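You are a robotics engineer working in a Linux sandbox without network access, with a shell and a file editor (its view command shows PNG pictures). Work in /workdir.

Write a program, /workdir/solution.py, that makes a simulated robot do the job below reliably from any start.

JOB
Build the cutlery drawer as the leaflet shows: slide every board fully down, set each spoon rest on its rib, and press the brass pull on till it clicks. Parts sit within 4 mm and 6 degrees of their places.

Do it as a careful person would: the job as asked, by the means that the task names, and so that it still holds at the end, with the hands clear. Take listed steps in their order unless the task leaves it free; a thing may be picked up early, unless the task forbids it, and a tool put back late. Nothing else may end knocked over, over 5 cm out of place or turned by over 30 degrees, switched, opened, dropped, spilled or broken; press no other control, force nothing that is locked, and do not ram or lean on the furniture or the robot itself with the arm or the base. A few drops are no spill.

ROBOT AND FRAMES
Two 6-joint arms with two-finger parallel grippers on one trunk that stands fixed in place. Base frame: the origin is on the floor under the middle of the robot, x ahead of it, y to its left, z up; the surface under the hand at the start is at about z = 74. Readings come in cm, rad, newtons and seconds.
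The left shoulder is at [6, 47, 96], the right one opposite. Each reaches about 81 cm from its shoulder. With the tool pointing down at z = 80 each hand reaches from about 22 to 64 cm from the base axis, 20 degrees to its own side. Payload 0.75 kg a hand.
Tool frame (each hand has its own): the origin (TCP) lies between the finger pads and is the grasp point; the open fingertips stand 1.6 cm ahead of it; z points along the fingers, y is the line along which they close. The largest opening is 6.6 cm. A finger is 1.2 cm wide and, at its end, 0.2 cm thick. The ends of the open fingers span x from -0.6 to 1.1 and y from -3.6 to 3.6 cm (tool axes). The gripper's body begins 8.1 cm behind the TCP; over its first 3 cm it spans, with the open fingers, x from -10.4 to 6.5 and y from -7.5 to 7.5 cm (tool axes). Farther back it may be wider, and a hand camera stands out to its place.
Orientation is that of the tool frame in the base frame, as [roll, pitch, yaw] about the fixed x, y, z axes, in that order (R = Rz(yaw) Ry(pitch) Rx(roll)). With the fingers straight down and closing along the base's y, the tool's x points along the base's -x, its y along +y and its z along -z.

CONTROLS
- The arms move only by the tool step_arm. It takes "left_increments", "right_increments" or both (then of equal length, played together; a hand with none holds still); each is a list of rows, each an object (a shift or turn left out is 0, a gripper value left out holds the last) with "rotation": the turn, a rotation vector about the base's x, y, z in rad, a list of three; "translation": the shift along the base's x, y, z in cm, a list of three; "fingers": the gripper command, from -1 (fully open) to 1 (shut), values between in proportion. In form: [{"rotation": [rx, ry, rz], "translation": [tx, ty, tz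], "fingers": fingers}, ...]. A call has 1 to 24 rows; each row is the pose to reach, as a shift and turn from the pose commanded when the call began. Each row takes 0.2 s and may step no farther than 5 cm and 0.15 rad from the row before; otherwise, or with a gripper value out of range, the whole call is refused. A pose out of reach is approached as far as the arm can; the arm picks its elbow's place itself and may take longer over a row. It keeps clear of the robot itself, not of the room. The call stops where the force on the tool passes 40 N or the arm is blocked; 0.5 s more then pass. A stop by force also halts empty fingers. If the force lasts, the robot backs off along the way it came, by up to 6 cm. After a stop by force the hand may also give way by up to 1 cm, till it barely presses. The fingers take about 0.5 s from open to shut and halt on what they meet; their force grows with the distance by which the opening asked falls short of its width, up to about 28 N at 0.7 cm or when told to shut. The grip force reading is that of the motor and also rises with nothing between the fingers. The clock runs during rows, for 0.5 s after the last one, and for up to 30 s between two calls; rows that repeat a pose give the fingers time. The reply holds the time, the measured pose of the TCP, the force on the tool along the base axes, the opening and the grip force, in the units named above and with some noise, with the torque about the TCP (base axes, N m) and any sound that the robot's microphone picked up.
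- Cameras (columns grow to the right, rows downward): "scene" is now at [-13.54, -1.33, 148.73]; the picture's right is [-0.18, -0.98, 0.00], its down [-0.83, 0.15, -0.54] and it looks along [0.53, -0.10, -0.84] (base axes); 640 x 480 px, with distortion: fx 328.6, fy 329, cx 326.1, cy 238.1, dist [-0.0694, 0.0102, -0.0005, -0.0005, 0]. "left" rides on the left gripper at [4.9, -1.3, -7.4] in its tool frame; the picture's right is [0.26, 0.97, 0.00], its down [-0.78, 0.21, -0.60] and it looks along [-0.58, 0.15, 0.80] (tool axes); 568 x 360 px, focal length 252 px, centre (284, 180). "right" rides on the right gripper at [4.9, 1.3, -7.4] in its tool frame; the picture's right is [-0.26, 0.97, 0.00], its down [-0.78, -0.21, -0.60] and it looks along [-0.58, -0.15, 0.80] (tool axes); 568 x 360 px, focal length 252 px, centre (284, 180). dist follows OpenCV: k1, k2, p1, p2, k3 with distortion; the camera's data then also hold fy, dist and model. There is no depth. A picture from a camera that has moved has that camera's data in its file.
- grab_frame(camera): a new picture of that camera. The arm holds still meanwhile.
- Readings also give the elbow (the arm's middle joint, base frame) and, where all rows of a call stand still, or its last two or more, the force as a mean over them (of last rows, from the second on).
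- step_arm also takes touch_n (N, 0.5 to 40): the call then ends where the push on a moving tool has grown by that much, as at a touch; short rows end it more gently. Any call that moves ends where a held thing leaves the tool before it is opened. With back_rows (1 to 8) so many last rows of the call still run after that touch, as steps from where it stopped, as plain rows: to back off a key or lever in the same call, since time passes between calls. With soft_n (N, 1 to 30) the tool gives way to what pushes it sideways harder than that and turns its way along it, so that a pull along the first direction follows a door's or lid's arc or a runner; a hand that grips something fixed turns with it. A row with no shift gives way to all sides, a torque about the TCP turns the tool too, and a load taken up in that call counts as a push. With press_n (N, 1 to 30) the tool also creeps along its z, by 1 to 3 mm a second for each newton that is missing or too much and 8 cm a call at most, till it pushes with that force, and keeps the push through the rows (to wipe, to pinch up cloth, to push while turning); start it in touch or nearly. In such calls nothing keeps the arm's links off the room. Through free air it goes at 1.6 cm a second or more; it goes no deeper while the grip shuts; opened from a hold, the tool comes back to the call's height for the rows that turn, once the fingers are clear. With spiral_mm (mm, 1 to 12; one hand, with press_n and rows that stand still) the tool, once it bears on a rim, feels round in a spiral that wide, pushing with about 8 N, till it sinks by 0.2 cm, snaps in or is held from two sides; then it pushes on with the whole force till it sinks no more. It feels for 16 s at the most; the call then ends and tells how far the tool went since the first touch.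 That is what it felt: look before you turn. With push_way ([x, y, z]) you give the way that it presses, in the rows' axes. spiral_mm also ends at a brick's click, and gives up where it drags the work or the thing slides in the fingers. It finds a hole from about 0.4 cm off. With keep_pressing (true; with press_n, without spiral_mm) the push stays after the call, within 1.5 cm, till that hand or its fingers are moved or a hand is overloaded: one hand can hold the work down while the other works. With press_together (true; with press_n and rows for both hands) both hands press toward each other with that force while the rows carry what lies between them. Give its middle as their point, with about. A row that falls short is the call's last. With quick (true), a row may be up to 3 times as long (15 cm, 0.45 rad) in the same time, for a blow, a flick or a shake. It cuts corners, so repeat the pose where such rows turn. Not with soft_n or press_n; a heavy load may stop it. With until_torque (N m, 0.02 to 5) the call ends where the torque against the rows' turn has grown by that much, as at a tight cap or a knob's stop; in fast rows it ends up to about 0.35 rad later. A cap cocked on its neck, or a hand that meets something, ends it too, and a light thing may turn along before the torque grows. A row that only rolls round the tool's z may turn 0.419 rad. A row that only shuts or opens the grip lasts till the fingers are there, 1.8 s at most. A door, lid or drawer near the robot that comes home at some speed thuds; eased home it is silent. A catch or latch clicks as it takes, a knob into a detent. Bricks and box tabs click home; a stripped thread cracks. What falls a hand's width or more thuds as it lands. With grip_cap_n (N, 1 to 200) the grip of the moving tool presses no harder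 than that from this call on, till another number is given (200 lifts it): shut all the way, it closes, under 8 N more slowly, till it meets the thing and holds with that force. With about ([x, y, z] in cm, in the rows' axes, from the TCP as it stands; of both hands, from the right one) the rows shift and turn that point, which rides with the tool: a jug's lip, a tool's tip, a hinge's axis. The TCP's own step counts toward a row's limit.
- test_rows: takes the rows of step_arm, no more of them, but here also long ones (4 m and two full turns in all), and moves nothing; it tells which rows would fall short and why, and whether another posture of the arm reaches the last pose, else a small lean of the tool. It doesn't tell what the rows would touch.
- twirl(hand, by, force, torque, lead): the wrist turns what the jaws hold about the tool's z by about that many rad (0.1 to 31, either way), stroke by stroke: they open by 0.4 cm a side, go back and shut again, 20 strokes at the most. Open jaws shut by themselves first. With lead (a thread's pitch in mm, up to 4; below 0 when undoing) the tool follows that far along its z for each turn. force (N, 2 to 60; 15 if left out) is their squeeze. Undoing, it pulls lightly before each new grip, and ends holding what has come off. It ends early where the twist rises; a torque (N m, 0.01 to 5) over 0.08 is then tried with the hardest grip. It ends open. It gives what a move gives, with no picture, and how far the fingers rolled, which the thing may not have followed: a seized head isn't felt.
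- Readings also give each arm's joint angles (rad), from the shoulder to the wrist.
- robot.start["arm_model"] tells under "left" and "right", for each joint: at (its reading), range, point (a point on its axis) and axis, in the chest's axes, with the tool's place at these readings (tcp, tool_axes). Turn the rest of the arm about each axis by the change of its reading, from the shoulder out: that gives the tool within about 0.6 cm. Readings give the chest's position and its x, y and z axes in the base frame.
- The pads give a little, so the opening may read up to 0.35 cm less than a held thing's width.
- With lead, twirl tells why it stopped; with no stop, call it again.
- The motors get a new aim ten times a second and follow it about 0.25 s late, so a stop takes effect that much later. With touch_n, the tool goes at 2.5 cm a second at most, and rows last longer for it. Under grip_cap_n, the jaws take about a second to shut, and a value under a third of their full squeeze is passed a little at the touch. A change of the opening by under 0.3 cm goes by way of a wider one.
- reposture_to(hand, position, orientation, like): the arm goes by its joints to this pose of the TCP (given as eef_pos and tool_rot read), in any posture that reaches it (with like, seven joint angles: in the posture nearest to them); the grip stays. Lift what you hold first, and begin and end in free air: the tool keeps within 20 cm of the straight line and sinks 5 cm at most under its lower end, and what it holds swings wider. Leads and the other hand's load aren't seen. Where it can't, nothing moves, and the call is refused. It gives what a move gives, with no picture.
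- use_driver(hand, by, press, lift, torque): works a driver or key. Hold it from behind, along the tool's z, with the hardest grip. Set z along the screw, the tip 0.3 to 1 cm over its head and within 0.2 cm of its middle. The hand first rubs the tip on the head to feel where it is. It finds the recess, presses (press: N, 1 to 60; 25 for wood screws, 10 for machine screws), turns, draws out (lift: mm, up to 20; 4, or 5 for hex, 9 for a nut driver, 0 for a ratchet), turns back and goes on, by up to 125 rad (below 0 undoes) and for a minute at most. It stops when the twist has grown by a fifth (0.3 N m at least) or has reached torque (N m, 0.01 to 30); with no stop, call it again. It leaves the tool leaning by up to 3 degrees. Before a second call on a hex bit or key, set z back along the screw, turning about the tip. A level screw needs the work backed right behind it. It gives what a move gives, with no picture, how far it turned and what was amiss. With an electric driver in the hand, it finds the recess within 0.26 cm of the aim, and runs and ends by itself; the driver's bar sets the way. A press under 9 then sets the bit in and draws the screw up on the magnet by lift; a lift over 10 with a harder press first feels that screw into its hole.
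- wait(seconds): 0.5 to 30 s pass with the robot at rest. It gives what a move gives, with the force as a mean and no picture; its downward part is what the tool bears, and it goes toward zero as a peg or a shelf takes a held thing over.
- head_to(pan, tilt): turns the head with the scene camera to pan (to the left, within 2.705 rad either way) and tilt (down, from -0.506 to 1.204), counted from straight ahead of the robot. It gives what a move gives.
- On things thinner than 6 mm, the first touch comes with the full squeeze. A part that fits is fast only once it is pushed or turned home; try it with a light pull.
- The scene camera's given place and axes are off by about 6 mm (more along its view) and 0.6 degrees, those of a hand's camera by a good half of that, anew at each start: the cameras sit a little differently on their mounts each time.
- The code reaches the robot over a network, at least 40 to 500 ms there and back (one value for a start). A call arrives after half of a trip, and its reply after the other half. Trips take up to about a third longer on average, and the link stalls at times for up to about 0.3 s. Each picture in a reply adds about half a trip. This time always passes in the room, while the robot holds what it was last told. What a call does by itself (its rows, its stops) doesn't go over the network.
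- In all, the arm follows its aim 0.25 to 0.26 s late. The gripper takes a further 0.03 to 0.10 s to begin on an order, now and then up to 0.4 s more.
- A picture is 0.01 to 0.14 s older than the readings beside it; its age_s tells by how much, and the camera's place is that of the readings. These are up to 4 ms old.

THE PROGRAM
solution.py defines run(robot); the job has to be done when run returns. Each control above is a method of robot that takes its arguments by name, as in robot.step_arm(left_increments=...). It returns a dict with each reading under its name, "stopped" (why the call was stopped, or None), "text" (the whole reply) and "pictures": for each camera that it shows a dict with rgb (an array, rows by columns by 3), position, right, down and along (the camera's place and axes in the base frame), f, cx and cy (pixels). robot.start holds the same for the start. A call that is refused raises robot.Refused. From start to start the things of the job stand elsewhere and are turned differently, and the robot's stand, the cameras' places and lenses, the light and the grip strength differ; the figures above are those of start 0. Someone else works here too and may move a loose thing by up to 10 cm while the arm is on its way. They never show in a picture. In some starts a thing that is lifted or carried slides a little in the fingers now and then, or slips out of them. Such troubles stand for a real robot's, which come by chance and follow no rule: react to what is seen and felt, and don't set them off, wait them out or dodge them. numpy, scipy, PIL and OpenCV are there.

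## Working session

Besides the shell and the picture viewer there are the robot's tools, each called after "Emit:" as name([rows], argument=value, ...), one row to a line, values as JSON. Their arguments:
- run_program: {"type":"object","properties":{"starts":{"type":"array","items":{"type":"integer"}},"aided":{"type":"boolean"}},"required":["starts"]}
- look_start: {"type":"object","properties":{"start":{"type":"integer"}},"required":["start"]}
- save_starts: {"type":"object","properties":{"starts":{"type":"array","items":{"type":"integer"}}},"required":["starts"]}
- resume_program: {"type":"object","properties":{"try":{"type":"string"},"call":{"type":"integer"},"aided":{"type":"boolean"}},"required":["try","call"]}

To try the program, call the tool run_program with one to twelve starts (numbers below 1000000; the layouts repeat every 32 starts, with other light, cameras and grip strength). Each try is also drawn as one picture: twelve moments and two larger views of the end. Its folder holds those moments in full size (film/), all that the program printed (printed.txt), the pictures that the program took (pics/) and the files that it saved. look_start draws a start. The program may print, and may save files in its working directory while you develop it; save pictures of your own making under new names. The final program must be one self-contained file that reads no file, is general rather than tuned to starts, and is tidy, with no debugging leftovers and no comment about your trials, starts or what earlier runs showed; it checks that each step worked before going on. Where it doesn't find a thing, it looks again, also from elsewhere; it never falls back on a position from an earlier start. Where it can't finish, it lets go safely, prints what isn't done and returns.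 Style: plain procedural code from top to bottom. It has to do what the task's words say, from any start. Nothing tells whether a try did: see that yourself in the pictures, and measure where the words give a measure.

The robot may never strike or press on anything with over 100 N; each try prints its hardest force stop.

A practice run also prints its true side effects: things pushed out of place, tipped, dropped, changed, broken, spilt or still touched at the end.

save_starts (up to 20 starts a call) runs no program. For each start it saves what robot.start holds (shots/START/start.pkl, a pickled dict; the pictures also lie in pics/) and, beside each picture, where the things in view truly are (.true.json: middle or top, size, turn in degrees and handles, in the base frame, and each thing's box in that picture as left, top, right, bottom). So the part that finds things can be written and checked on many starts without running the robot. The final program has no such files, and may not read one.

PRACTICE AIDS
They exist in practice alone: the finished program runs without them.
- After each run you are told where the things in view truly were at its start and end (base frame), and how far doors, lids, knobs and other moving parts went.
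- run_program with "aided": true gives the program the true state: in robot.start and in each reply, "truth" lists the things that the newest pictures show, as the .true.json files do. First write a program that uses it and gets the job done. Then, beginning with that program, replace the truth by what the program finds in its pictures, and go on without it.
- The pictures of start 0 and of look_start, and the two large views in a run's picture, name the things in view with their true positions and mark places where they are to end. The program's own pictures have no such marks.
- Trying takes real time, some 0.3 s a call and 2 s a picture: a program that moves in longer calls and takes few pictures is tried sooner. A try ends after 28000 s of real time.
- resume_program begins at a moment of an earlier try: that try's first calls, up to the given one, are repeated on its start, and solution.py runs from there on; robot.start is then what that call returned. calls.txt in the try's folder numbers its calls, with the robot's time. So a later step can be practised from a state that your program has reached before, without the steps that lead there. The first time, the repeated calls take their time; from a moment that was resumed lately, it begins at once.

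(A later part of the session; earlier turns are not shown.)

```bash
cd /workdir && cat src/h_skills.py src/y_run.py
```

```text
# ------------------------------------------------------------------ taking hold

def lift(hand, height, opening=None):
    """Raises the hand straight up as far as the arm allows, and from the shoulder beyond that."""
    top = place(W.arm[hand])[2, 3] + height
    for _ in range(3):
        T = place(W.arm[hand])
        rise = top - T[2, 3]
        if rise < 1.2:
            break
        straight = max([z for z in np.linspace(0, rise, 8) if joints_for(hand, shift(z=z) @ T)[1] > -0.3], default=0)
        path = line(hand, W.arm[hand], shift(z=straight) @ T, 1.0)
        drive(hand, path + [raised(path[-1], z / 50) for z in np.arange(1, rise - straight + 0.5)], opening)


def let_go(hand, opening):
    set_fingers(hand, opening)
    W.held[hand] = None
    fade(W.hand[hand], np.eye(4), 0.5, SLACK)


def back_out(hand, distance):
    """Takes the open fingers off a thing."""
    T = place(W.arm[hand])
    if abs(T[2, 1]) > 0.2:
        glide(hand, W.arm[hand], backed(T, distance))
    else:
        lift(hand, distance)


def grasp(hand, thing, grip, skew=SQUARE):
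    """Brings the fingers round the thing, by sight, and shuts them. Tells whether they hold it."""
    (W.width[hand], opening), expected = jaws(thing.kind, grip), place(thing)
    T = expected @ grip @ skew
    over = ((carry(expected, thing.shape.outline) - T[:3, 3]) @ approach(T)).max() + 2.4
    if not travel(hand, above(hand, shift(z=-over) @ backed(T, over), over + 3), opening):
        return False
    if abs(W.opening[hand] - opening) > 0.3:
        set_fingers(hand, opening)
    for distance in (over, 0):
        look(hand)
        seen = any(map(is_seen, in_shell())) or not distance if thing is W.shell else is_seen(thing)
        if not seen or np.linalg.norm(offset(expected, place(thing)) * [1, 1, 1, 8, 8, 8]) > 3:
            thing.sure = seen
            lift(hand, 3)
            return False
        T = backed(place(thing) @ grip @ skew, distance)
        glide(hand, W.hand[hand], T)
        settle(hand, W.hand[hand], T, spread((0.25, 0.15, 0.25), (1.5, 2, 1.2)), 2)
    set_fingers(hand, 0)
    if holds(hand) or skew[1, 1] < 0.99 and W.opening[hand] > W.width[hand]:
        return True
    let_go(hand, opening)
    back_out(hand, over + 2)
    thing.sure = False
    return False


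def holds(hand):
    return abs(W.opening[hand] + 0.12 - W.width[hand]) < 0.3


def take_up(way):
    """Lifts the part that the fingers have shut on. Tells whether it has come along."""
    hand, part = way.hand, way.part
    rise = 8.5 - carry(part.T, part.shape.outline)[:, 2].min() if part.parent is W.shell else 5
    part.guess, W.held[hand] = place(part), part
    attach(part, W.hand[hand])
    part.T = way.skew @ part.T
    lift(hand, rise)
    loosen(part, spread((0.12, 0.4, 0.12), (4, 2, 3)), way.grip)
    closing = np.abs(way.grip[:3, 1]) > 0.5
    constrain(part, W.hand[hand], inv(way.grip), spread(np.where(closing, 0.1, 3), np.where(closing, 30, 0.8)))
    look(hand)
    return holds(hand)


def pick(way):
    return grasp(way.hand, way.part, way.grip, way.skew) and take_up(way)


def hand_over(way):
    """The other hand picks the board up and holds it out. Tells whether the hand that is to put it in has it."""
    part, giving = way.part, None
    for k in np.argsort(-way.values[0])[:min(24, (way.values > 0).sum())]:
        if not giving:
            way.grip, giving = way.grips[k], meeting(part, way.hand, way.grips[k])
    if not giving or not pick(giving):
        return False
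    giver = giving.hand
    if not travel(giver, joints_for(giver, giving.target @ inv(part.T))[0]):
        return False
    allow_motion(part, 1.2)
    look(giver)
    if not any(holds(giver) and grasp(way.hand, part, way.grip) for _ in range(3)):
        return False
    attach(part, W.hand[way.hand])
    let_go(giver, jaws(part.kind, giving.grip)[1])
    W.held[way.hand] = part
    back_out(giver, 5)
    park(giver)
    return take_up(way)


def stand(way, opening):
    """Stands the held part on the table and opens the fingers so far."""
    hand, part = way.hand, way.part
    if not travel(hand, above(hand, way.target @ inv(part.T), 5)) or not holds(hand):
        return False
    for height in (1.2, -0.1):
        allow_motion(part, 0.7)
        look(hand)
        glide(hand, part, shift(z=height) @ way.target, 0.4, free=height > 0)
    attach(part, None)
    let_go(hand, opening)
    put(part, None, shift(*(place(part) - way.target)[:2, 3]) @ way.target, spread((0.4, 0.4, 0.05), (0.5, 0.5, 4)), upright=True)
    return True


def set_down(way):
    if not stand(way, jaws(way.part.kind, way.grip)[1]):
        return False
    lift(way.hand, 6)
    look(way.hand)
    way.part.sure, way.part.fallen = is_seen(way.part), way.target[2, 2] < 0.5 or not is_seen(way.part)
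    return True


def regrip(way):
    """Takes a part anew that has shifted in the fingers; meanwhile it stands on the table between them."""
    hand, part = way.hand, way.part
    aside = place_aside(part, [(hand, inv(part.T), SQUARE, 4)])
    if aside and stand(aside, W.width[hand] + 0.6):
        glide(hand, W.hand[hand], place(part) @ way.grip, 0.4)
        set_fingers(hand, 0)
        take_up(way)
    return holds(hand)


def press(hand, point, depth, force, sways=()):
    """Pushes straight down on a point, with these sways of the joints till something clicks, and eases off again.

    Each joint is commanded on by as much as it gives."""
    q, T, clicks = true_joints(hand), place(W.hand[hand]), W.clicks
    give = -force * joint_twists(hand, q, point)[2] / STIFFNESS
    pressed = joints_to(hand, W.hand[hand], shift(z=-depth) @ T) + give
    drive(hand, np.linspace(q, pressed, 9)[1:], free=False)
    for sway in sways:
        if W.clicks == clicks:
            drive(hand, pressed + sway, free=False)
    eased = true_joints(hand)
    drive(hand, np.linspace(eased + give, eased, 5)[1:], free=False)


def poke(thing, spot, depth, force):
    """Presses down on a spot of a thing with the shut fingertips."""
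    choices = list(itertools.product(range(4), range(-36, 37, 12)))
    turns = np.array([pose(rot_z(yaw_of(place(thing)) + k * QUARTER) @ rot_y(np.radians(180 + lean))) @ shift(-0.19, 0, -1.62)
                      for k, lean in choices])
    costs = np.array([(lean / 27) ** 2 + 0.5 * (k % 2 == 0) for k, lean in choices])
    tools = shift(*carry(place(thing), spot)) @ turns
    quality = np.array([grip_quality(hand, shift(z=0.5) @ tools, 0, obstacles(but=[thing])) for hand in HANDS])
    side, k = np.unravel_index(np.where(quality > 0, np.sqrt(np.clip(quality, 0, 4)) - costs, -9).argmax(), quality.shape)
    hand = HANDS[side]
    if quality[side, k] <= 0 or not travel(hand, above(hand, tools[k], 5)):
        return
    look(hand)
    set_fingers(hand, 0.15)
    for height in (1.5, 0.4):
        T = shift(*carry(place(thing), spot) + height * UP) @ turns[k]
        glide(hand, W.hand[hand], T, 0.6)
        settle(hand, W.hand[hand], T, spread((0.2, 0.2, 0.3), 3), 2)
        look(hand)
    press(hand, carry(place(thing), spot), depth + 0.4, force)
    glide(hand, W.hand[hand], shift(z=1.5) @ T, 0.25)
    lift(hand, 5)
    set_fingers(hand, 6.6)


# ------------------------------------------------------------------ sliding the shell

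def drag(hand, path):
    """Leads the gripped shell along the path by sight. Returns the step of the path that it has come to."""
    shell, at, stalled, lead = W.shell, 0, 0, np.zeros(2)
    grip = place_in(W.hand[hand], shell)
    while stalled < 7:
        before, tool = place(shell), place(W.hand[hand])
        T = path[min(at + 2, len(path) - 1)] @ grip
        T[:3, :3] = rot_z(np.clip(wrap(yaw_of(tool @ inv(grip)) - yaw_of(before)), -0.5, 0.5)) @ T[:3, :3]
        T[:2, 3] += lead + np.clip(tool - before @ grip, -1, 1)[:2, 3]
        if joints_for(hand, T)[1] < -0.2 or not glide(hand, W.hand[hand], T, 0.8, free=False):
            break
        lead = np.clip(0.7 * (T - place(W.hand[hand]))[:2, 3], -2.5, 2.5)
        carried = place(W.hand[hand]) @ inv(tool) @ before
        shell.T = flat(*carried[:2, 3], yaw_of(carried), before[2, 3])
        loosen(shell, spread((0.6, 0.6, 0.02), (0.1, 0.1, 3.5)), upright=True)
        look('scene', in_shell())
        look(hand, in_shell())
        misses = [np.linalg.norm(offset(place(shell), T) * [1, 1, 0, 0, 0, 14]) for T in path[at:at + 4]]
        at, stalled = at + np.argmin(misses), 0 if np.argmin(misses) else stalled + 1
        if at == len(path) - 1 or W.opening[hand] < 0.6:
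            break
    glide(hand, W.hand[hand], pose((place(shell) @ grip)[:3, :3], place(W.hand[hand])[:3, 3]), free=False)
    return at


def slide_shell(path):
    """Slides the shell along the path, with a new grip where need be. Tells whether it has come to the end."""
    for _ in range(5):
        hold = hold_on_shell(path)
        if hold is None:
            return False
        hand, grip, last = hold
        park(OTHER[hand])
        if not grasp(hand, W.shell, grip):
            return False
        path = path[drag(hand, path[:last + 1]):]
        let_go(hand, GRIP_SPOTS['shell'][4])
        lift(hand, 5)
        allow_motion(W.shell, 0.5)
        look(hand, in_shell())
        path[0] = place(W.shell)
        if len(path) < 3:
            return True
    return False




# ------------------------------------------------------------------ the job

def take_stock():
    """Looks over the table with the hands out of the way, and searches for what isn't where it was taken to be."""
    for hand in HANDS:
        park(hand)
    look('scene')
    due = ['shell'] + [kind for kind, _, _ in open_jobs()[:1]]
    for thing in movables():
        thing.sure &= thing.seat is not None or thing.share is None or thing.share > 0.3
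        thing.sure &= thing.kind != 'pull' or 'pull' not in due or thing.lead >= CERTAIN
    lost = [thing for thing in W.missing if thing.kind in due or thing.kind in SEATS and thing.guess is not None]
    for thing in [thing for thing in movables() if not thing.sure] + lost:
        find_again(thing)


def empty(hand):
    """After a failure: what the hand still holds is set down, and what it has lost will be searched for."""
    part = W.held[hand]
    for righting in (True, False):
        aside = part and W.held[hand] and holds(hand) and place_aside(part, [(hand, inv(part.T), SQUARE, 4)], righting)
        if aside:
            set_down(aside)
    if W.held[hand] and holds(hand):
        points, others = np.pad(carry(place(part), part.shape.outline), ((0, 0), (0, 1))), obstacles()
        drop = next(z for z in np.arange(0, 99, 0.2) if room(moved(shift(z=-z), points), others) < 0.1)
        glide(hand, part, shift(z=-drop) @ place(part), 0.5, free=False)
    if W.held[hand]:
        attach(part, None)
        part.sure, part.fallen = False, True
        lose(part)
        let_go(hand, 6.6)
        lift(hand, 5)


def fit_part(way):
    if hand_over(way) if way.handed else pick(way):
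        for _ in range(3):
            if bring(way) and put_in(way):
                leave(way)
                return make_sure(way)
            if not holds(way.hand) or not W.shell.sure and not find_again(W.shell):
                break
            if np.linalg.norm(offset(inv(way.part.T), way.grip) / spread(0.8, 8)) > 1 and not regrip(way):
                break
    for hand in HANDS:
        empty(hand)
    return False


def set_aside(way):
    way.part.moves += 1
    done = pick(way) and set_down(way)
    empty(way.hand)
    return done


def clear_the_way(score):
    """Sets a part aside that keeps the shell from a much better place than one of this score. Tells whether there was one."""
    loose = [thing for thing in movables() if thing.kind not in BOARDS and thing not in in_shell() and thing.moves < 2]
    path, freer = better_shell_path(loose)
    if path is None or freer < score + 4:
        return False
    swept = [(W.shell.shape, T) for T in path[1:]]
    gaps = [room(np.pad(carry(place(thing), thing.shape.outline), ((0, 0), (0, 1))), swept, 0) for thing in loose]
    ways = (way_aside(loose[k]) for k in np.argsort(gaps) if gaps[k] < 1.5)
    way = next(filter(None, ways), None)
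    if way:
        W.setbacks += not set_aside(way)
    return way is not None


def prospect(way, due):
    """How well the work could go on with a thing set aside in this way; it is something if a due part gets free."""
    start = snapshot()
    put(way.part, None, way.target, np.zeros(6))
    score = better_shell_path()[1]
    if not np.isfinite(score):
        score = 5 * any(way_aside(part) for part in due if part is not way.part)
    restore(start)
    return score


def make_room():
    """Sets aside what helps the most: the part that is due if it lies badly, or something in the way."""
    parts = open_jobs()[0][2]
    if parts[0].kind == 'pull' and 0.8 < place(parts[0])[2, 2] < 0.97 and W.setbacks % 4 < 2:
        poke(parts[0], (0, 0.3, 1.6), 0.4, 2)
        return inspect(parts[0]) and place(parts[0])[2, 2] > 0.97
    loose = [thing for thing in movables() if thing.seat is None and thing is not W.shell
             and (thing.kind in ('spoon rest', 'pull', 'front') or thing.parent is not None and thing.parent is W.shell)]
    ways = [way for way in map(way_aside, loose) if way]
    for way in ways:
        away = min(np.linalg.norm(place_in(way.part, part)[:3, 3]) for part in parts)
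        way.value = prospect(way, parts) - 2 * way.part.moves - 3 * (way.part.kind == 'front') - 0.03 * away
    way = max(ways, key=lambda way: way.value, default=None)
    return way is not None and set_aside(way)


def build():
    """Goes through the leaflet. Before each part it slides the shell or clears the way where that is needed."""
    slides = 0
    for _ in range(70):
        take_stock()
        if W.shell not in W.things or not open_jobs() or not open_jobs()[0][2] or W.setbacks > 7:
            return
        way = best_way()
        value = way.value if way else 0
        if way and way.part.kind == 'front':
            value = min(value, max([later.values.max() for later in ways_to_seat(open_jobs()[1])], default=0))
        path, score = better_shell_path() if value < 5.8 and slides < (3 if value < 4.5 else 1) else (None, -np.inf)
        if path is not None and len(path) > 2:
            slides += 1
            W.setbacks += not slide_shell(path)
        elif value < 4.5 and slides < 3 and clear_the_way(score):
            slides = 0
        elif way is None:
            slides = 0
            W.setbacks += 2 - make_room()
        elif fit_part(way):
            slides, W.setbacks = 0, 0
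        else:
            W.setbacks += 1


def run(robot):
    begin(robot)
    try:
        if survey():
            build()
    except robot.Refused as refusal:
        print('The robot refused a command:', refusal)
    for hand in HANDS:
        empty(hand)
        park(hand)
    undone = [f'{len(seats)} x {kind}' for kind, seats, _ in open_jobs()]
    print('Not done: ' + ', '.join(undone) if undone else 'The drawer is built.')
```

```bash
cd /workdir && cat src/i_seat.py
```

```text
# ------------------------------------------------------------------ leading a part to its seat

GUIDES = {'long divider': 'end board', 'cross divider': 'long divider', 'spoon rest': 'long divider'}


def seated(kind):
    return [thing for thing in W.things if thing.kind == kind and thing.seat is not None]


def seat_pose(way):
    """Where the part has to end; the parts that hold it may lie a little off their own seats."""
    kind, goal = way.part.kind, way.goal.copy()
    if kind == 'pull':
        return place(seated('front')[0]) @ inv(SEATS['front'][0]) @ goal
    if kind in GUIDES:
        guides, marks = seated(GUIDES[kind]), [(-9, 0, 3), (9, 0, 3)]
        points = np.vstack([carry(guide.T, marks) for guide in guides])
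        meant = np.vstack([carry(SEATS[guide.kind][guide.seat], marks) for guide in guides])
        slope, aside = np.polyfit(meant[:, 0], (points - meant)[:, 1], 1)
        goal[1, 3] += (aside + slope * goal[0, 3]) * min((10.6 - abs(goal[1, 3])) / 5.1, 1)
        goal = goal @ pose(rot_z(slope * (kind == 'long divider')))
    return place(W.shell) @ goal


def standoff(way):
    """How far along and across the part comes down beside its seat, so as to pass the tabs or a wall."""
    if way.part.kind == 'spoon rest' and abs(way.goal[1, 3]) > LONG_Y[2]:
        return -0.45 * np.sign(way.goal[1, 3] * way.goal[1, 0]), 0
    return 0, -0.7 * (way.part.kind == 'front')


def misfit(way):
    """Shift and turn of the part from its seat; the shift along it is taken a little above its lower edge."""
    miss = offset(seat_pose(way), place(way.part))
    return miss + [1.2 * miss[4], 0, 0, 0, 0, 0]


def end_heights(way):
    half = way.part.shape.high[0]
    return carry(inv(seat_pose(way)) @ place(way.part), [(-half, 0, 0), (half, 0, 0)])[:, 2]


def gauge(way, touched=0.0, own=False):
    """Looks at the held part. If it has touched, it may have turned in the fingers and pushed the others."""
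    allow_motion(way.part, touched)
    for thing in in_shell():
        allow_motion(thing, touched * (0.1 if thing is W.shell else 0.3))
    for camera in (way.hand, OTHER[way.hand])[1 - own:]:
        look(camera, [way.part] + in_shell())


def joint_moves(way, moves):
    """Turns of the joints for moves (along, across, up, turn) of the part. Sideways only the wrist moves: the rest sticks."""
    hand, T, q = way.hand, place(way.part), true_joints(way.hand)
    J = np.kron(np.eye(2), rot_z(-yaw_of(T))) @ joint_twists(hand, q, carry(T, (0, 0, 1.2)))
    joints, moves = np.zeros((4, 6)), np.array(moves)
    joints[[0, 1, 3], 3:] = np.linalg.inv(J[[0, 1, 5], 3:]).T
    drop = min(moves[:, 2].min(), -0.3)
    joints[2] = (joints_to(hand, way.part, shift(z=drop) @ T) - q) / drop
    return moves @ joints


def trim(way, moves):
    drive(way.hand, true_joints(way.hand) + joint_moves(way, moves), free=False)


def ramp(move, count):
    return np.outer(np.arange(1, count + 1) / count, move)


def wave(count, period):
    return np.sin(2 * np.pi * np.arange(1, count + 1) / period)


def lower(way, height, stride=0.4, free=False, aside=(0, 0)):
    """Takes the part squarely to this height over its seat."""
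    glide(way.hand, way.part, seat_pose(way) @ shift(*aside, height), stride, free=free)


def hover(way, height, aside):
    """Brings the part, from above, squarely to this height over its seat."""
    for _ in range(3):
        miss = misfit(way) - [*aside, height, 0, 0, 0]
        if (np.abs(miss) < spread((0.35, 0.35, 0.45), (1.5, min(8 / way.part.shape.high[0], 1.5), 3))).all():
            break
        if miss[2] < 0.6:
            lower(way, height + 0.9, 0.4, True, aside)
        lower(way, height, 0.25, True, aside)
        gauge(way)


def sink(way, level, swings, aside=(0, 0)):
    """Lowers the part slowly past a level at which it may catch, swinging it by so much along, across and at its ends."""
    top, (along, across, ends), count = min(level + 0.3, misfit(way)[2]), swings, 36
    start = np.r_[aside, top, 0] - misfit(way)[[0, 1, 2, 5]]
    rows = start + np.c_[along * wave(count, 18), across * wave(count, 12), np.linspace(0, level - 0.45 - top, count),
                         ends / way.part.shape.high[0] * wave(count, 12)]
    trim(way, np.vstack([ramp(start, int(abs(start[2]) / 0.2) + 2), rows, rows[-1] + ramp([0, 0, -0.45, 0], 4)]))
    gauge(way, 1)
    return end_heights(way).max() < level - 0.45


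def centre(way, tolerance):
    """Sets a part midway between the ends of its play."""
    for _ in range(3):
        miss = misfit(way)[0]
        if abs(miss) < tolerance:
            break
        trim(way, ramp([-miss, 0, 0, 0], 2))
        gauge(way, 0.2)


def view_afresh(way):
    """Looks at the held part from another side, and from yet others till it is seen."""
    for touched in (0, 1, 2):
        watch(OTHER[way.hand], way.part, anew=True)
        gauge(way, touched, own=True)
        if is_seen(way.part):
            break


def withdraw(way, height):
    """Takes the part up to this height over its seat for another try."""
    glide(way.hand, way.part, shift(z=height - end_heights(way).min()) @ place(way.part), 0.4)
    gauge(way, 0.7)


# ------------------------------------------------------------------ putting each kind of part in

def enter(way, level, aside):
    """Lowers both ends of a board past the mouths of their grooves."""
    half = way.part.shape.high[0]
    sink(way, level, (0, 0, 0.25), aside)
    for _ in range(3):
        heights, miss = end_heights(way) - level, misfit(way)
        side = np.sign(heights[0] - heights[1])
        astray = miss[1] + side * half * miss[5]
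        if heights.max() < -0.5 or heights.min() > -0.35 or heights.min() < -0.2 * half or abs(astray) > 0.3:
            break
        swing = 0.15 / half * wave(24, 12) - miss[5] / 2
        pushed = ramp([0.15 * side - miss[0], -astray / 2, 0, 0], 6)[np.arange(24).clip(0, 5)]
        trim(way, pushed + np.c_[np.linspace(0, 0.1 * side, 24), -side * half * swing, np.linspace(0, -0.4, 24), swing])
        gauge(way, 1)
    return end_heights(way).max() < level - 0.5


def slide_down(way, height):
    """Takes a board that has entered its grooves down to this height. Tells whether it has come there."""
    lower(way, min(end_heights(way).min() - 0.3, ENTRY[way.part.kind] - 2), 0.25)
    gauge(way, 0.7)
    for limit in (1.1, 2.5, 3.5):
        if end_heights(way).max() > ENTRY[way.part.kind] - limit:
            return False
        lower(way, height)
        gauge(way, 0.5, own=True)
        if end_heights(way).max() < height + 0.6:
            return abs(misfit(way)[1]) < 0.35
    return False


def put_board(way, aside):
    if not enter(way, ENTRY[way.part.kind], aside) or not slide_down(way, 0.55):
        return False
    centre(way, 0.045 if way.part.kind == 'long divider' else 0.07)
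    trim(way, ramp([0, 0, -misfit(way)[2], 0], 4))
    return True


def put_cross(way, aside):
    """Into the grooves of the walls, then into the slots of the long dividers, then with its own slots over these."""
    if not enter(way, ENTRY[way.part.kind], aside):
        return False
    for level in (4.8, 2.4):
        for _ in range(2):
            if end_heights(way).min() > level + 0.9:
                lower(way, level + 0.5, 0.3)
            if end_heights(way).max() < level - 0.45 or sink(way, level, (0.2, 0.1, 0.05)):
                break
        else:
            return False
    lower(way, -0.2, 0.3)
    gauge(way, 0.5)
    return end_heights(way).max() < 0.5


def put_rest(way, aside):
    """In between the long dividers, then over its rib."""
    if not sink(way, ENTRY['spoon rest'], (0.15, 0, 0), aside):
        return False
    lower(way, 1.4, 0.3)
    watch(OTHER[way.hand], way.part)
    gauge(way, 0.5, own=True)
    for attempt in range(4):
        if misfit(way)[2] > 2.5:
            break
        sink(way, 0.6, (0, 0.12, 0), aside * attempt)
        if misfit(way)[2] < 0.25:
            return True
        withdraw(way, 1.6)
    return False


def put_front(way, aside):
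    """With its back against the tabs, then down till they are in its channels."""
    lower(way, ENTRY['front'] + 0.8, 0.25, aside=aside + [0, 0.05])
    gauge(way, 0.3)
    for push in (0.15, 0.25, 0.35):
        entered = sink(way, ENTRY['front'], (0.15, 0, 0.15), aside + [0, push])
        if entered or end_heights(way).min() < ENTRY['front'] - 1.3:
            break
    if not entered or abs(misfit(way)[1]) + abs(misfit(way)[5]) * 11 > 0.42:
        return False
    lower(way, 0, 0.25)
    gauge(way, 0.5, own=True)
    return end_heights(way).max() < 1.8 and abs(misfit(way)[1]) + abs(misfit(way)[5]) * 11 < 0.55


def put_pull(way, aside):
    """Its legs over the front's edge, then pressed on and rubbed to and fro till it clicks into its recess."""
    clicks = W.clicks
    sink(way, ENTRY['pull'], (0, 0.1, 0), aside)
    for force in (5, 7, 9, 11):
        if W.clicks > clicks or misfit(way)[2] > ENTRY['pull'] - 0.15 or abs(misfit(way)[1]) > 0.3:
            break
        centre(way, 0.06)
        sways = [joint_moves(way, np.outer(wave(count, count), [width, 0, 0, 0])) for width, count in ((0.35, 14), (0.7, 20))]
        if W.clicks == clicks:
            press(way.hand, place(way.part)[:3, 3], misfit(way)[2], force, sways)
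            gauge(way, 1, own=True)
    return W.clicks > clicks


PUT = {'end board': put_board, 'long divider': put_board, 'cross divider': put_cross, 'spoon rest': put_rest,
       'front': put_front, 'pull': put_pull}


def grip_will_do(way):
    """Whether the hand can take the part all the way to its seat, as it now lies in the fingers."""
    tool = seat_pose(way) @ inv(way.part.T)
    spheres = moved(tool, hand_spheres(way.hand, W.opening[way.hand]))
    return ease_at(way.hand, tool[None], ENTRY[way.part.kind] + 1)[0] > -0.7 and room(spheres[None], obstacles())[0] > -0.25


def put_in(way):
    level = ENTRY[way.part.kind]
    for attempt in range(6):
        if not holds(way.hand) or not is_seen(way.part) or not grip_will_do(way):
            break
        hover(way, level + 1, standoff(way))
        if PUT[way.part.kind](way, W.random.normal(size=2) * 0.04 * min(attempt, 3)):
            return True
        withdraw(way, level + 1.8)
        if attempt % 2 or not is_seen(way.part):
            view_afresh(way)
    return False


def leave(way):
    """Lets go of the part where it is in the shell, and takes the hand away."""
    hand, part = way.hand, way.part
    part.seat, part.home = way.seat, inv(place(W.shell)) @ seat_pose(way)
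    attach(part, W.shell)
    let_go(hand, GRIP_SPOTS[part.kind][3] + 1.1)
    lift(hand, max(8.7 - place_in(W.hand[hand], W.shell)[2, 3], 0) + 4)
    set_fingers(hand, 6.6)


def sits(way):
    """Checks from two sides that the part is all the way down; it may have dropped to its seat, or stayed where it was."""
    part, half = way.part, way.part.shape.high[0]
    for attempt in range(3):
        watch(OTHER[way.hand], part, attempt > 0)
        views, start, results = [take_view(hand) for hand in (way.hand, OTHER[way.hand])], snapshot(), []
        for T in (part.home, part.T):
            restore(start)
            put(part, W.shell, T, spread((0.2, 0.1, 0.3), (1.5, min(12 / half, 4), min(5 / half, 2))))
            shares = []
            for view in views:
                match(view, in_shell())
                shares += [part.share] * (part.share is not None)
            results.append((np.mean(shares or 0), snapshot()))
        part.share, state = max(results, key=lambda result: result[0])
        restore(state)
        if is_seen(part):
            return end_heights(way).max() < 0.3 and (np.abs(misfit(way)) < spread(0.4, 6)).all()
    return False


def make_sure(way):
    """Presses on a part that has stayed too high. If it still doesn't sit, it counts as loose again."""
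    part = way.part
    for force in (6, 14, None):
        if sits(way):
            return True
        heights = end_heights(way)
        if force is None or not is_seen(part) or heights.max() < 0.2 or np.abs(misfit(way)[:2]).max() > 0.5:
            break
        spot = np.clip((heights[1] - heights[0]) / heights.max(), -0.75, 0.75) * part.shape.high[0]
        poke(part, (spot, 0, part.shape.high[2]), heights.max(), force)
    part.seat, part.sure = None, is_seen(part)
    return False


def bring(way):
    """Carries the part over its seat, and has the other hand look at it from two sides."""
    hand, part, level = way.hand, way.part, ENTRY[way.part.kind]
    T = seat_pose(way) @ shift(*standoff(way), level + 1) @ inv(part.T)
    if not grip_will_do(way) or not travel(hand, above(hand, T, max(3.5, 9.5 - level - way.goal[2, 3]))):
        return False
    allow_motion(part, 1.2)
    for attempt in range(3):
        if not holds(hand):
            return False
        watch(OTHER[hand], part, attempt > 0)
        gauge(way, 0.7 * attempt, own=attempt > 0)
        if (part.share or 0) > FOUND + 0.08:
            break
    W.shell.sure = is_seen(W.shell)
    if not is_seen(part) or not W.shell.sure:
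        return False
    lower(way, level + 1.1, 0.4, True, standoff(way))
    view_afresh(way)
    return True
```

```bash
cd /workdir && cat src/b_shapes.py src/e_yfind.py src/e_track.py
```

```text
# ------------------------------------------------------------------ shapes
# Each part has its origin under its middle, x along its length and z up.

WOOD, RIB, STEEL, GREEN, WALNUT, BRASS, PAPER, ROBOT, TABLE = range(9)
ALBEDO = np.array([1.0, 0.55, 0.6, 0.5, 0.3, 0.8, 1.4, 0.12, 0.68])


def block(lower, upper):
    """Planes round the convex block between two quadrangles."""
    lower, upper = np.array(lower, float), np.array(upper, float)
    middle = (lower + upper).mean(0) / 2
    faces = [lower, upper] + [np.array([lower[k - 1], lower[k], upper[k], upper[k - 1]]) for k in range(4)]
    planes = []
    for face in faces:
        normal = np.cross(face[2] - face[0], face[3] - face[1])
        normal *= np.sign(normal @ (face.mean(0) - middle)) / np.linalg.norm(normal)
        planes.append(np.r_[normal, normal @ face.mean(0)])
    return planes


def rectangle(x0, x1, y0, y1, z):
    return [(x0, y0, z), (x1, y0, z), (x1, y1, z), (x0, y1, z)]


def cuboid(x0, x1, y0, y1, z0, z1):
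    return block(rectangle(x0, x1, y0, y1, z0), rectangle(x0, x1, y0, y1, z1))


def both(boxes, axis):
    """The boxes and their mirror images."""
    mirrored = [(*b[:2 * axis], -b[2 * axis + 1], -b[2 * axis], *b[2 * axis + 2:]) for b in boxes]
    return list(boxes) + mirrored


def corner_edges(full, grid):
    """All outer and inner edges of the filled cells of a grid."""
    edges, full = [], np.pad(full, 1).astype(int)
    for a in range(3):
        b, c = (a + 1) % 3, (a + 2) % 3
        f = full.transpose(a, b, c)
        code = f[:, :-1, :-1] + 2 * f[:, 1:, :-1] + 4 * f[:, :-1, 1:] + 8 * f[:, 1:, 1:]
        code[~np.isin(code, (1, 2, 4, 8, 7, 11, 13, 14))] = 0
        for j, k in np.argwhere(code.any(0)):
            turns = np.flatnonzero(np.diff(code[:, j, k]))
            for first, last in zip(turns, turns[1:]):
                if code[first + 1, j, k]:
                    edge = np.zeros((2, 3))
                    edge[:, a], edge[:, b], edge[:, c] = grid[a][[first, last]], grid[b][j], grid[c][k]
                    edges.append(edge)
    return edges


def make_shape(pieces, materials, edges, boxes, grooves=()):
    boxes = np.array([b[:6] for b in boxes], float).reshape(-1, 3, 2)
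    low, high = boxes[:, :, 0].min(0), boxes[:, :, 1].max(0)
    outline = []
    for box in boxes:
        ticks = [np.linspace(a, b, int((b - a) / 1.1) + 2) for a, b in box]
        points = np.stack(np.meshgrid(*ticks), -1).reshape(-1, 3)
        outline.append(points[((points == box[:, 0]) | (points == box[:, 1])).sum(1) >= 2])
    return SimpleNamespace(pieces=np.array(pieces, np.float32), materials=np.array(materials), boxes=boxes,
                           edges=np.array(edges, float).reshape(-1, 2, 3), low=low, high=high,
                           grooves=np.array(grooves, float).reshape(-1, 3, 2), outline=np.vstack(outline),
                           middle=(low + high) / 2, radius=np.linalg.norm(high - low) / 2)


def solid(boxes, grooves=(), notches=()):
    """Shape made of boxes (x0, x1, y0, y1, z0, z1, material), with shadowy grooves and open notches cut out."""
    every = list(boxes) + list(grooves) + list(notches)
    grid = [np.unique(np.round([b[2 * a + k] for b in every for k in (0, 1)], 4)) for a in range(3)]
    centres = [(g[1:] + g[:-1]) / 2 for g in grid]
    cells = np.full([len(c) for c in centres], -1)
    for b in every:
        inside = [(centres[a] > b[2 * a]) & (centres[a] < b[2 * a + 1]) for a in range(3)]
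        cells[np.ix_(*inside)] = b[6] if len(b) > 6 else -1
    edges, pieces, materials = corner_edges(cells >= 0, grid), [], []
    while (cells >= 0).any():
        low = np.argwhere(cells >= 0)[0]
        high, material = low + 1, cells[tuple(low)]
        for a in (2, 1, 0):
            while high[a] < cells.shape[a]:
                layer = [slice(*ends) for ends in zip(low, high)]
                layer[a] = high[a]
                if (cells[tuple(layer)] != material).any():
                    break
                high[a] += 1
        cells[tuple(slice(*ends) for ends in zip(low, high))] = -1
        pieces.append(cuboid(*[grid[a][end[a]] for a in range(3) for end in (low, high)]))
        materials.append(material)
    return make_shape(pieces, materials, edges, boxes, grooves)


def spoon_rest():
    top = [(-2.3, 2.55), (-1.76, 2.6), (-1.2, 2.24), (-0.45, 1.97)]
    top += [(-x, z) for x, z in top[::-1]]
    pieces = [cuboid(*b) for b in both([(-2.3, 2.3, 0.35, 1.2, 0, 0.65)], 1)]
    edges = [[(x, -1.2, z), (x, 1.2, z)] for x, z in top if abs(x) > 1.5]
    for (xa, za), (xb, zb) in zip(top, top[1:]):
        roof = [(xa, -1.2, za), (xb, -1.2, zb), (xb, 1.2, zb), (xa, 1.2, za)]
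        pieces.append(block(rectangle(xa, xb, -1.2, 1.2, 0.65), roof))
        edges += [roof[:2], roof[2:]]
    for s in (-1, 1):
        edges.append([(-2.3, 1.2 * s, 0), (2.3, 1.2 * s, 0)])
        for x in (-2.3, 2.3):
            face = [(x, 1.2 * s, 2.55), (x, 1.2 * s, 0), (x, 0.35 * s, 0), (x, 0.35 * s, 0.65)]
            edges += list(zip(face, face[1:]))
    return make_shape(pieces, [WALNUT] * len(pieces), edges, [(-2.3, 2.3, -1.2, 1.2, 0, 2.6)])


def gripper(hand, opening):
    """The hand as it hides things from a camera, with the finger edges that its own camera sees."""
    pieces, edges = [], []
    for s in (-1, 1):
        tip, root = [rectangle(x0, x1, s * (opening / 2 + inner), s * (opening / 2 + outer), z)
                     for x0, x1, inner, outer, z in FINGER]
        pieces.append(block(root, tip))
        pieces.append(cuboid(-2.7, 3.0, s * (opening / 2 + 0.6), s * (opening / 2 + 2.6), -8.2, -4.2))
        tip, root = np.array(tip), np.array(root)
        edges += [[tip[k], tip[k] + 0.55 * (root[k] - tip[k])] for k in (0, 2)] + [tip[:2]]
    pieces += [cuboid(-2.6, 2.8, -7.5, 7.5, -10.9, -8.1), cuboid(-3.2, 3.2, -3.2, 3.2, -23, -10.9),
               cuboid(-11, -3, -2.4, 2.4, -15, -10.3)]
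    y = 1.5 * MIRROR[hand]
    pieces.append(cuboid(4.7, 7.0, y - 1.1, y + 1.1, -9.2, -6.8))
    return make_shape(pieces, [ROBOT] * len(pieces), edges, [(-11, 7, -7.5, 7.5, -23, 1.6)])


FINGER = ((-0.31, 0.69, 0.0, 0.18, 1.62), (-2.74, 2.13, 0.67, 3.19, -5.4))       # tip and root: x, x, inner y, outer y, z
FLOOR_Z = 0.9
END_X, CROSS_X, LONG_X, RIB_X = (-15.95, 15.15), (3.825, 9.33), -0.4, -9.4
LONG_Y, RIB_Y = (-5.45, 0.0, 5.45), (-8.175, -2.725, 2.725, 8.175)
SHAPES = {
    'shell': solid([(-17.4, 16.63, -10.59, 10.59, 0, FLOOR_Z, WOOD)]
                   + both([(-17.4, 16.63, 10.59, 11.81, 0, 7.01, WOOD), (16.63, 17.15, 11.0, 11.4, 2.4, 5.27, STEEL),
                           (17.15, 17.42, 10.52, 11.91, 2.4, 5.27, STEEL)], 1)
                   + [(RIB_X - 0.28, RIB_X + 0.28, y - 1.6, y + 1.6, FLOOR_Z, 1.5, RIB) for y in RIB_Y],
                   both([(x - w, x + w, 10.59, 11.1, FLOOR_Z, 7.01)
                         for x, w in zip(END_X + CROSS_X, (0.485, 0.485, 0.325, 0.325))], 1)),
    'end board': solid([(-11, 11, -0.458, 0.458, 0, 6.14, WOOD)],
                       [(x - 0.333, x + 0.333, -0.458, -0.06, 0, 6.14) for x in LONG_Y]),
    'long divider': solid([(-15.45, 15.45, -0.31, 0.31, 0, 4.84, WOOD)],
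                          [(x - LONG_X - 0.32, x - LONG_X + 0.32, -0.31, 0.31, 2.47, 4.84) for x in CROSS_X]),
    'cross divider': solid([(-11, 11, -0.312, 0.312, 0, 4.8, WOOD)],
                           [(x - 0.32, x + 0.32, -0.312, 0.312, 0, 2.43) for x in LONG_Y]),
    'spoon rest': spoon_rest(),
    'front': solid([(-13.4, 13.4, -0.76, 0.76, 0, 8.36, GREEN)]
                   + both([(9.43, 13.0, 0.76, 0.8, 2.15, 5.08, STEEL), (10.23, 12.17, 0.76, 1.34, 1.86, 5.08, STEEL)], 0),
                   both([(10.9, 11.5, 0.8, 1.34, 1.86, 5.0)], 0), [(-2.55, 2.55, -0.76, 0.76, 8.07, 8.36)]),
    'pull': solid([(-2.5, 2.5, -2.98, 0.98, 1.42, 1.6, BRASS), (-2.5, 2.5, -2.98, -2.78, 0.84, 1.42, BRASS)]
                  + both([(-2.5, 2.5, 0.78, 0.98, 0, 1.42, BRASS)], 1)),
    'left rack': solid([(-7.7, 7.7, -9.55, 10.45, 0, 0.6, WALNUT)] + both([(6.3, 7.7, -9.55, 10.45, 0.6, 2, WALNUT)], 0)),
    'right rack': solid([(-6.7, 6.7, -6.75, 6.05, 0, 0.6, WALNUT)] + both([(5.3, 6.7, -6.75, 6.05, 0.6, 2, WALNUT)], 0)
                        + [(-20.1, -13.7, 0.1, 4.4, 0, 0.4, WALNUT), (-19.9, -13.9, 1.55, 2.85, 0.4, 2.3, WALNUT)]),
    'leaflet': solid([(-21, 21, -0.2, 0.2, 0, 29.7, PAPER)]),
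}
RACK_SLOTS = {'left rack': [('end board', 8.0), ('end board', 4.0), ('long divider', 0.0), ('long divider', -3.8),
                            ('long divider', -7.6)],
              'right rack': [('cross divider', 4.2), ('cross divider', 0.4)]}
LEAFLET_LEAN = pose(rot_x(np.radians(-26.5)))


# ------------------------------------------------------------------ finding the things

DIRECTIONS = 12


def pixel_grid(left, top, right, bottom, stride):
    return np.stack(np.meshgrid(np.arange(left, right, stride), np.arange(top, bottom, stride)), -1).astype(float)


def evidence(view):
    """How well each pixel suits an edge of each direction, each material, and all but each material.

    What is known to be something else, and the picture's border, speak neither for nor against."""
    light = np.log(view.image.mean(2) + 15)
    slope, maps = (cv2.Sobel(light, cv2.CV_32F, 1, 0) + 1j * cv2.Sobel(light, cv2.CV_32F, 0, 1)) / 8, []
    for k in range(DIRECTIONS):
        turned = slope * np.exp(-2j * np.pi * k / DIRECTIONS)
        contrast = 3 * np.maximum(turned.real - np.abs(turned.imag), 0).astype(np.float32)
        maps.append(cv2.dilate(contrast ** 2 / (contrast ** 2 + 0.008), np.ones((3, 3))))
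    maps = np.concatenate([maps, view.like.transpose(2, 0, 1), 1 - view.like.transpose(2, 0, 1)])
    grid = pixel_grid(0, 0, *view.size, 2)
    material = cast(bodies(), view.T[:3, 3], pixel_rays(view, grid.reshape(-1, 2)))[1].reshape(grid.shape[:2])
    known = cv2.resize((material != TABLE).astype(np.uint8), view.size, interpolation=cv2.INTER_NEAREST)
    known[[0, -1]] = known[:, [0, -1]] = 1
    known = cv2.dilate(known, np.ones((3, 3))) > 0
    for material in (BRASS, GREEN):
        maps[DIRECTIONS + material, known] = np.maximum(maps[DIRECTIONS + material, known], 0.3)
    plain = [k for k in range(len(maps)) if k - DIRECTIONS not in (BRASS, GREEN)]
    maps[plain] = np.where(known, 0.35, maps[plain])
    return maps


def template(view, scene):
    """Points on the bodies' edges, on their faces and round them, with the map of evidence that each should suit."""
    corners = project(view, np.vstack([carry(T, shape.outline) for _, shape, T in scene]))[0]
    low, high = corners.min(0), corners.max(0)
    stride = max(1.0, (high - low).max() / 40)
    S = edge_samples(view, scene, [None], 2.5 * stride)
    plain = (np.abs(S.sign) > 0.2) & ~np.isin(S.material, (BRASS, GREEN)).any(1)
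    heading = np.arctan2(S.normal[:, 1] * S.sign, S.normal[:, 0] * S.sign)[plain]
    alike = (np.cos(heading[:, None] - heading) ** 8).sum(1)
    groups = [(S.points[plain], np.round(heading * DIRECTIONS / 2 / np.pi).astype(int) % DIRECTIONS, alike ** -0.8)]
    grid = pixel_grid(*(low - 5 * stride), *(high + 5 * stride), stride)
    rays = pixel_rays(view, grid.reshape(-1, 2))
    distance, material, _, who = cast(scene, view.T[:3, 3], rays)
    points = view.T[:3, 3] + rays * (distance - 3 * (who < 0))[:, None]
    main = np.bincount(material[who >= 0], minlength=2)[1:].argmax() + 1
    if main in (GREEN, WALNUT, BRASS, PAPER) and (material == main).sum() > 0.15 * (who >= 0).sum():
        inside = material == main
        away = ndimage.distance_transform_edt(who.reshape(grid.shape[:2]) < 0).ravel()
        for chosen, index in ((inside, main), ((away > 1.2) & (away < 2.5), len(ALBEDO) + main)):
            chosen = W.random.permutation(np.flatnonzero(chosen))[:50]
            groups.append((points[chosen], np.full(len(chosen), DIRECTIONS + index), np.ones(len(chosen))))
    groups = [(points, index, weights / weights.sum()) for points, index, weights in groups if len(index) > 3]
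    points, index, weights = [np.concatenate(column) for column in zip(*groups)] or [None] * 3
    return (points, index, weights / len(groups)) if groups else None


def likely_poses(view, parts, turns, area, count):
    """The poses in the area (x, x, y, y) at which the parts, each a shape and a pose, best suit the picture."""
    view.T = place(W.camera[view.name])
    maps, middle, found = evidence(view), np.array([np.mean(area[:2]), np.mean(area[2:]), TABLE_Z]), []
    size = parts[0][0].radius
    stride = np.linalg.norm(middle - view.T[:3, 3]) / view.K[0, 0] * (1.6 if size < 5 else 2.5)
    shifts = np.pad(pixel_grid(*np.array(area)[[0, 2, 1, 3]], stride).reshape(-1, 2) - middle[:2], ((0, 0), (0, 1)))
    seen_shifts = (shifts @ view.T[:3, :3]).astype(np.float32)
    for turn in turns:
        T = shift(*middle) @ turn
        marks = template(view, [(None, shape, T @ within) for shape, within in parts])
        if marks is None:
            continue
        c = project(view, marks[0])[1].astype(np.float32)
        depth = np.maximum(c[:, 2] + seen_shifts[:, 2:], 1)
        u, v = [((c[:, a] + seen_shifts[:, a:a + 1]) / depth * view.K[a, a] + view.K[a, 2] + 0.5).clip(0, view.size[a] - 1)
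                for a in (0, 1)]
        score = maps[marks[1], v.astype(int), u.astype(int)] @ marks[2]
        for _ in range(count):
            best = score.argmax()
            found.append((score[best], shift(*shifts[best]) @ T))
            score[np.linalg.norm(shifts - shifts[best], axis=1) < 2] = 0
    chosen = []
    for score, T in sorted(found, key=lambda entry: -entry[0]):
        if len(chosen) < count and all(np.linalg.norm(offset(T, U) * [1, 1, 1, 7, 7, 3]) > 2.5 for _, U in chosen):
            chosen.append((score, T))
    return chosen


def headings(span, stride, middle=0, z=0.0):
    return [pose(rot_z(a), (0, 0, z)) for a in np.radians(middle + np.arange(-span / 2, span / 2, stride))]


def lose(thing):
    W.things = [other for other in W.things if thing not in (other, other.parent)]
    if thing not in W.missing:
        W.missing.append(thing)


def suppose(thing, view, T, play):
    """Takes it that the thing is where the camera sees T, within this play (cm, degrees) of its height and lean."""
    put(thing, W.camera[view.name], inv(view.T) @ T, spread(0.5, 15))
    loosen(thing, spread((0, 0, 6), 0), inv(T) @ along(T[:3, 3], view.T[:3, 3]))
    attach(thing, None)
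    constrain(thing, None, T, spread((50, 50, play[0]), (play[1], play[1], min(15, 45 / thing.shape.radius))), upright=True)


def turned_apart(kind, A, B):
    twin = rot_z(np.pi) if kind in EITHER_WAY else rot_y(np.pi * (kind == 'end board'))
    return min(np.linalg.norm(offset(A, U)[3:]) for U in (B, B @ pose(twin)))


def shown(view, thing):
    """How much of a part the picture shows, in the part's own colour."""
    shape, scene = thing.shape, bodies()
    uv = project(view, carry(place(thing), shape.middle + W.random.uniform(-0.45, 0.45, (80, 3)) * (shape.high - shape.low)))[0]
    uv = uv[((uv > 0) & (uv < view.size)).all(1)]
    _, material, _, who = cast(scene, view.T[:3, 3], pixel_rays(view, uv))
    return view.like[uv[:, 1].astype(int), uv[:, 0].astype(int), material] @ (who == W.things.index(thing)) / 80


def is_plausible(view, thing, others):
    """Whether a thing, where it is taken to be, stays out of the others and shows well enough."""
    middle = np.r_[carry(place(thing), thing.shape.middle), 0]
    return thing.kind in FIXED or room(middle[None], others, 0) > 0.3 and shown(view, thing) > 0.27


def find(thing, view, turns, area, play, least, hints=()):
    """Searches the picture for the thing, together with the parts that stand in it. Tells whether it is there.

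    Its lead tells by how much it suits the picture better than when turned otherwise; hinted poses carry it on."""
    parts = [child for child in W.frames if child.parent is thing and child not in W.missing]
    things, missing, start = list(W.things), list(W.missing), snapshot()
    lose(thing)
    shapes, others = [(thing.shape, np.eye(4))] + [(part.shape, part.T) for part in parts], [
        (other.shape, place(other)) for other in movables()]
    likely = likely_poses(view, shapes, turns, area, 10 if thing.kind == 'pull' or thing.fallen else 6)
    W.things, results = W.things + [thing] + parts, []

    def try_pose(score, T):
        restore(start)
        view.T = place(W.camera[view.name])
        suppose(thing, view, T, play)
        wanted = parts + [thing] * (thing.kind not in FIXED)
        share, T = min(fit(view, wanted)[1] if wanted else score, 1.1), place(thing)
        score, hinted = score or share - 0.12, any(turned_apart(thing.kind, T, hint) < 0.25 for hint in hints)
        if share > 0 and is_plausible(view, thing, others):
            rank = (share + score) / 2 + hinted * thing.lead + (0.15 * np.log(view.found + 1) if wanted else 0)
            results.append(SimpleNamespace(score=score, value=(share + score) / 2, rank=rank, T=T, state=snapshot()))

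    for candidate in [(score, T) for score, T in likely if score > max(likely[0][0] - 0.13, 0.45)] + [(0, T) for T in hints]:
        try_pose(*candidate)
    for best in sorted(results, key=lambda result: result.rank)[-1:] * (thing.kind not in FIXED):
        for axis in np.eye(3)[2 * (best.T[2, 2] > 0.8):]:
            try_pose(best.score, best.T @ shift(*thing.shape.middle) @ pose(rot(np.pi * axis)) @ shift(*-thing.shape.middle))
    best = max(results, key=lambda result: result.rank, default=None)
    thing.share = best.value if best else 0
    if thing.share <= least:
        restore(start)
        W.things, W.missing = things, missing
        thing.guess = likely[0][1] if likely and thing.guess is None else thing.guess
        return False
    restore(best.state)
    thing.lead = min([0.12] + [best.rank - other.rank for other in results if turned_apart(thing.kind, best.T, other.T) > 0.25])
    W.missing.remove(thing)
    return True


def resting(kind, fallen):
    """The ways in which a part can stand on the table (the pull also tipped onto its lip) and, once fallen, lie on it."""
    shape, poses = SHAPES[kind], []
    turns = [np.eye(3)] + [rot_x(0.4)] * (kind == 'pull')
    turns += [rot_x(QUARTER), rot_x(-QUARTER), rot_x(np.pi), rot_y(QUARTER), rot_y(-QUARTER)] * fallen
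    for R in turns:
        corners = (shape.outline - shape.middle) @ R.T
        if R[2, 2] > 0.9 or np.ptp(corners[:, 2]) < 3.2 * np.ptp(corners[:, :2], axis=0).min():
            span = 180 if abs(R[2, 2]) > 0.9 and kind in EITHER_WAY else 360
            poses += [T @ pose(R, (0, 0, -corners[:, 2].min())) @ shift(*-shape.middle)
                      for T in headings(span, min(15, 80 / shape.radius))]
    return poses


def around(point, reach):
    return point[0] - reach, point[0] + reach, point[1] - reach, point[1] + reach


def table_edge(view):
    """From how far ahead the table is seen."""
    grid = pixel_grid(18, -45, 45, 45, 0.5)
    u, v = project(view, np.dstack([grid, np.full(grid.shape[:2], TABLE_Z)]))[0].astype(np.float32).transpose(2, 0, 1)
    table = cv2.remap(view.like[..., TABLE], u, v, cv2.INTER_LINEAR).mean(0)
    return grid[0, np.argmax(table > 0.6 * table.max()), 0]


# ------------------------------------------------------------------ following the things

FOUND, CLEAR = 0.52, 0.68      # share of its edges from which a thing counts as seen, and as seen well
FIXED = ('left rack', 'right rack', 'leaflet')
RESTING = spread((1, 1, 0.02), (0.1, 0.1, 5))


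def new_thing(kind):
    thing = add_frame(None, np.eye(4), np.full(6, 1e-4), kind)
    vars(thing).update(seat=None, home=None, share=None, lead=0, guess=None, sure=True, fallen=False, moves=0)
    return thing


def movables():
    return [thing for thing in W.things if thing.kind not in FIXED]


def in_shell():
    return [W.shell] + [thing for thing in W.things if thing.parent is W.shell]


def allow_motion(thing, amount):
    """Allows for a motion of the thing: by an amount of 1 as from a touch, by 3 as from a push or a slide."""
    play = min(amount, 1)
    if thing in W.held.values():
        sigma = spread((0.07 * amount ** 2, 0.01 * play, 0.12 * amount ** 2), (0.25 * play, 3 * amount, 0.12 * play))
        loosen(thing, sigma, inv(thing.T) @ shift(z=1.35))
        loosen(thing.parent, play * spread(0.015, 0.1), shift(z=-15))
    elif thing.seat is not None:
        half = thing.shape.high[0]
        fade(thing, thing.home, np.sqrt(1 - play ** 2), spread((0.13, 0.05, 0.02), (0.5, 1 / half, 3 / half)))
    elif thing.parent is not None and thing.parent.kind in RACK_SLOTS:
        loosen(thing, amount * spread((0.4, 0.03, 0.02), (0.4, 0.1, 0.15)))
    elif thing.kind not in FIXED:
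        loosen(thing, amount * RESTING / 2, upright=True)


def match(view, wanted):
    """Fits the things to a picture, with more freedom where they or the camera have moved. Tells whether it fitted."""
    start, best, weak = snapshot(), None, []
    for freedom, shaken in ((0, False), (1, False), (0, True), (3, False), (3, True)):
        if best and (freedom and not weak or shaken and (best.mean > CLEAR or view.name not in HANDS)):
            continue
        restore(start)
        for thing in weak:
            allow_motion(thing, freedom)
        if shaken:
            at = W.arm[view.name].at
            W.cov[at, at] += np.diag(JOINT_OFFSETS / 2) ** 2
        shares, mean = fit(view, wanted)
        score = sum(share or 0 for share in shares) + mean - 0.05 * np.sqrt(freedom) * (1 + len(weak)) - 0.15 * shaken
        if best is None or score > best.score:
            best = SimpleNamespace(score=score, shares=shares, mean=mean, state=snapshot())
        poor = [thing for thing, share in zip(wanted, best.shares) if thing.seat is None and thing is not W.held.get(view.name)
                and share is not None and share < (FOUND + 0.08 if freedom else CLEAR)]
        weak += [thing for thing in poor if thing not in weak]
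        if not poor and best.mean > CLEAR:
            break
    restore(best.state)
    for thing, share in zip(wanted, best.shares):
        thing.share = share
    if any(thing.share is not None and thing.share < FOUND - 0.1 * (thing not in weak) for thing in wanted):
        restore(start)
        seen = [thing for thing in wanted if is_seen(thing)]
        best.mean = fit(view, seen)[1] if seen else 0
    view.mean = best.mean
    if best.mean < FOUND + 0.08:
        restore(start)
        for thing in wanted:
            thing.share = thing.share and min(thing.share, FOUND - 0.01)
    return best.mean >= FOUND + 0.08


def look(camera, wanted=None):
    wanted = wanted or movables()
    for thing in wanted:
        allow_motion(thing, 0.05)
    return match(take_view(camera), wanted)


def is_seen(thing):
    return (thing.share or 0) >= FOUND


def fit_afresh(view, wanted, enough):
    """The best of several fits, for a camera whose pose is hardly known. Tells whether it has been taken."""
    start, results = snapshot(), []
    for _ in range(8):
        restore(start)
        results.append((fit(view, wanted)[1], snapshot()))
        if results[-1][0] > enough + 0.12:
            break
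    share, state = max(results, key=lambda result: result[0])
    restore(state if share > enough else start)
    return share > enough
```

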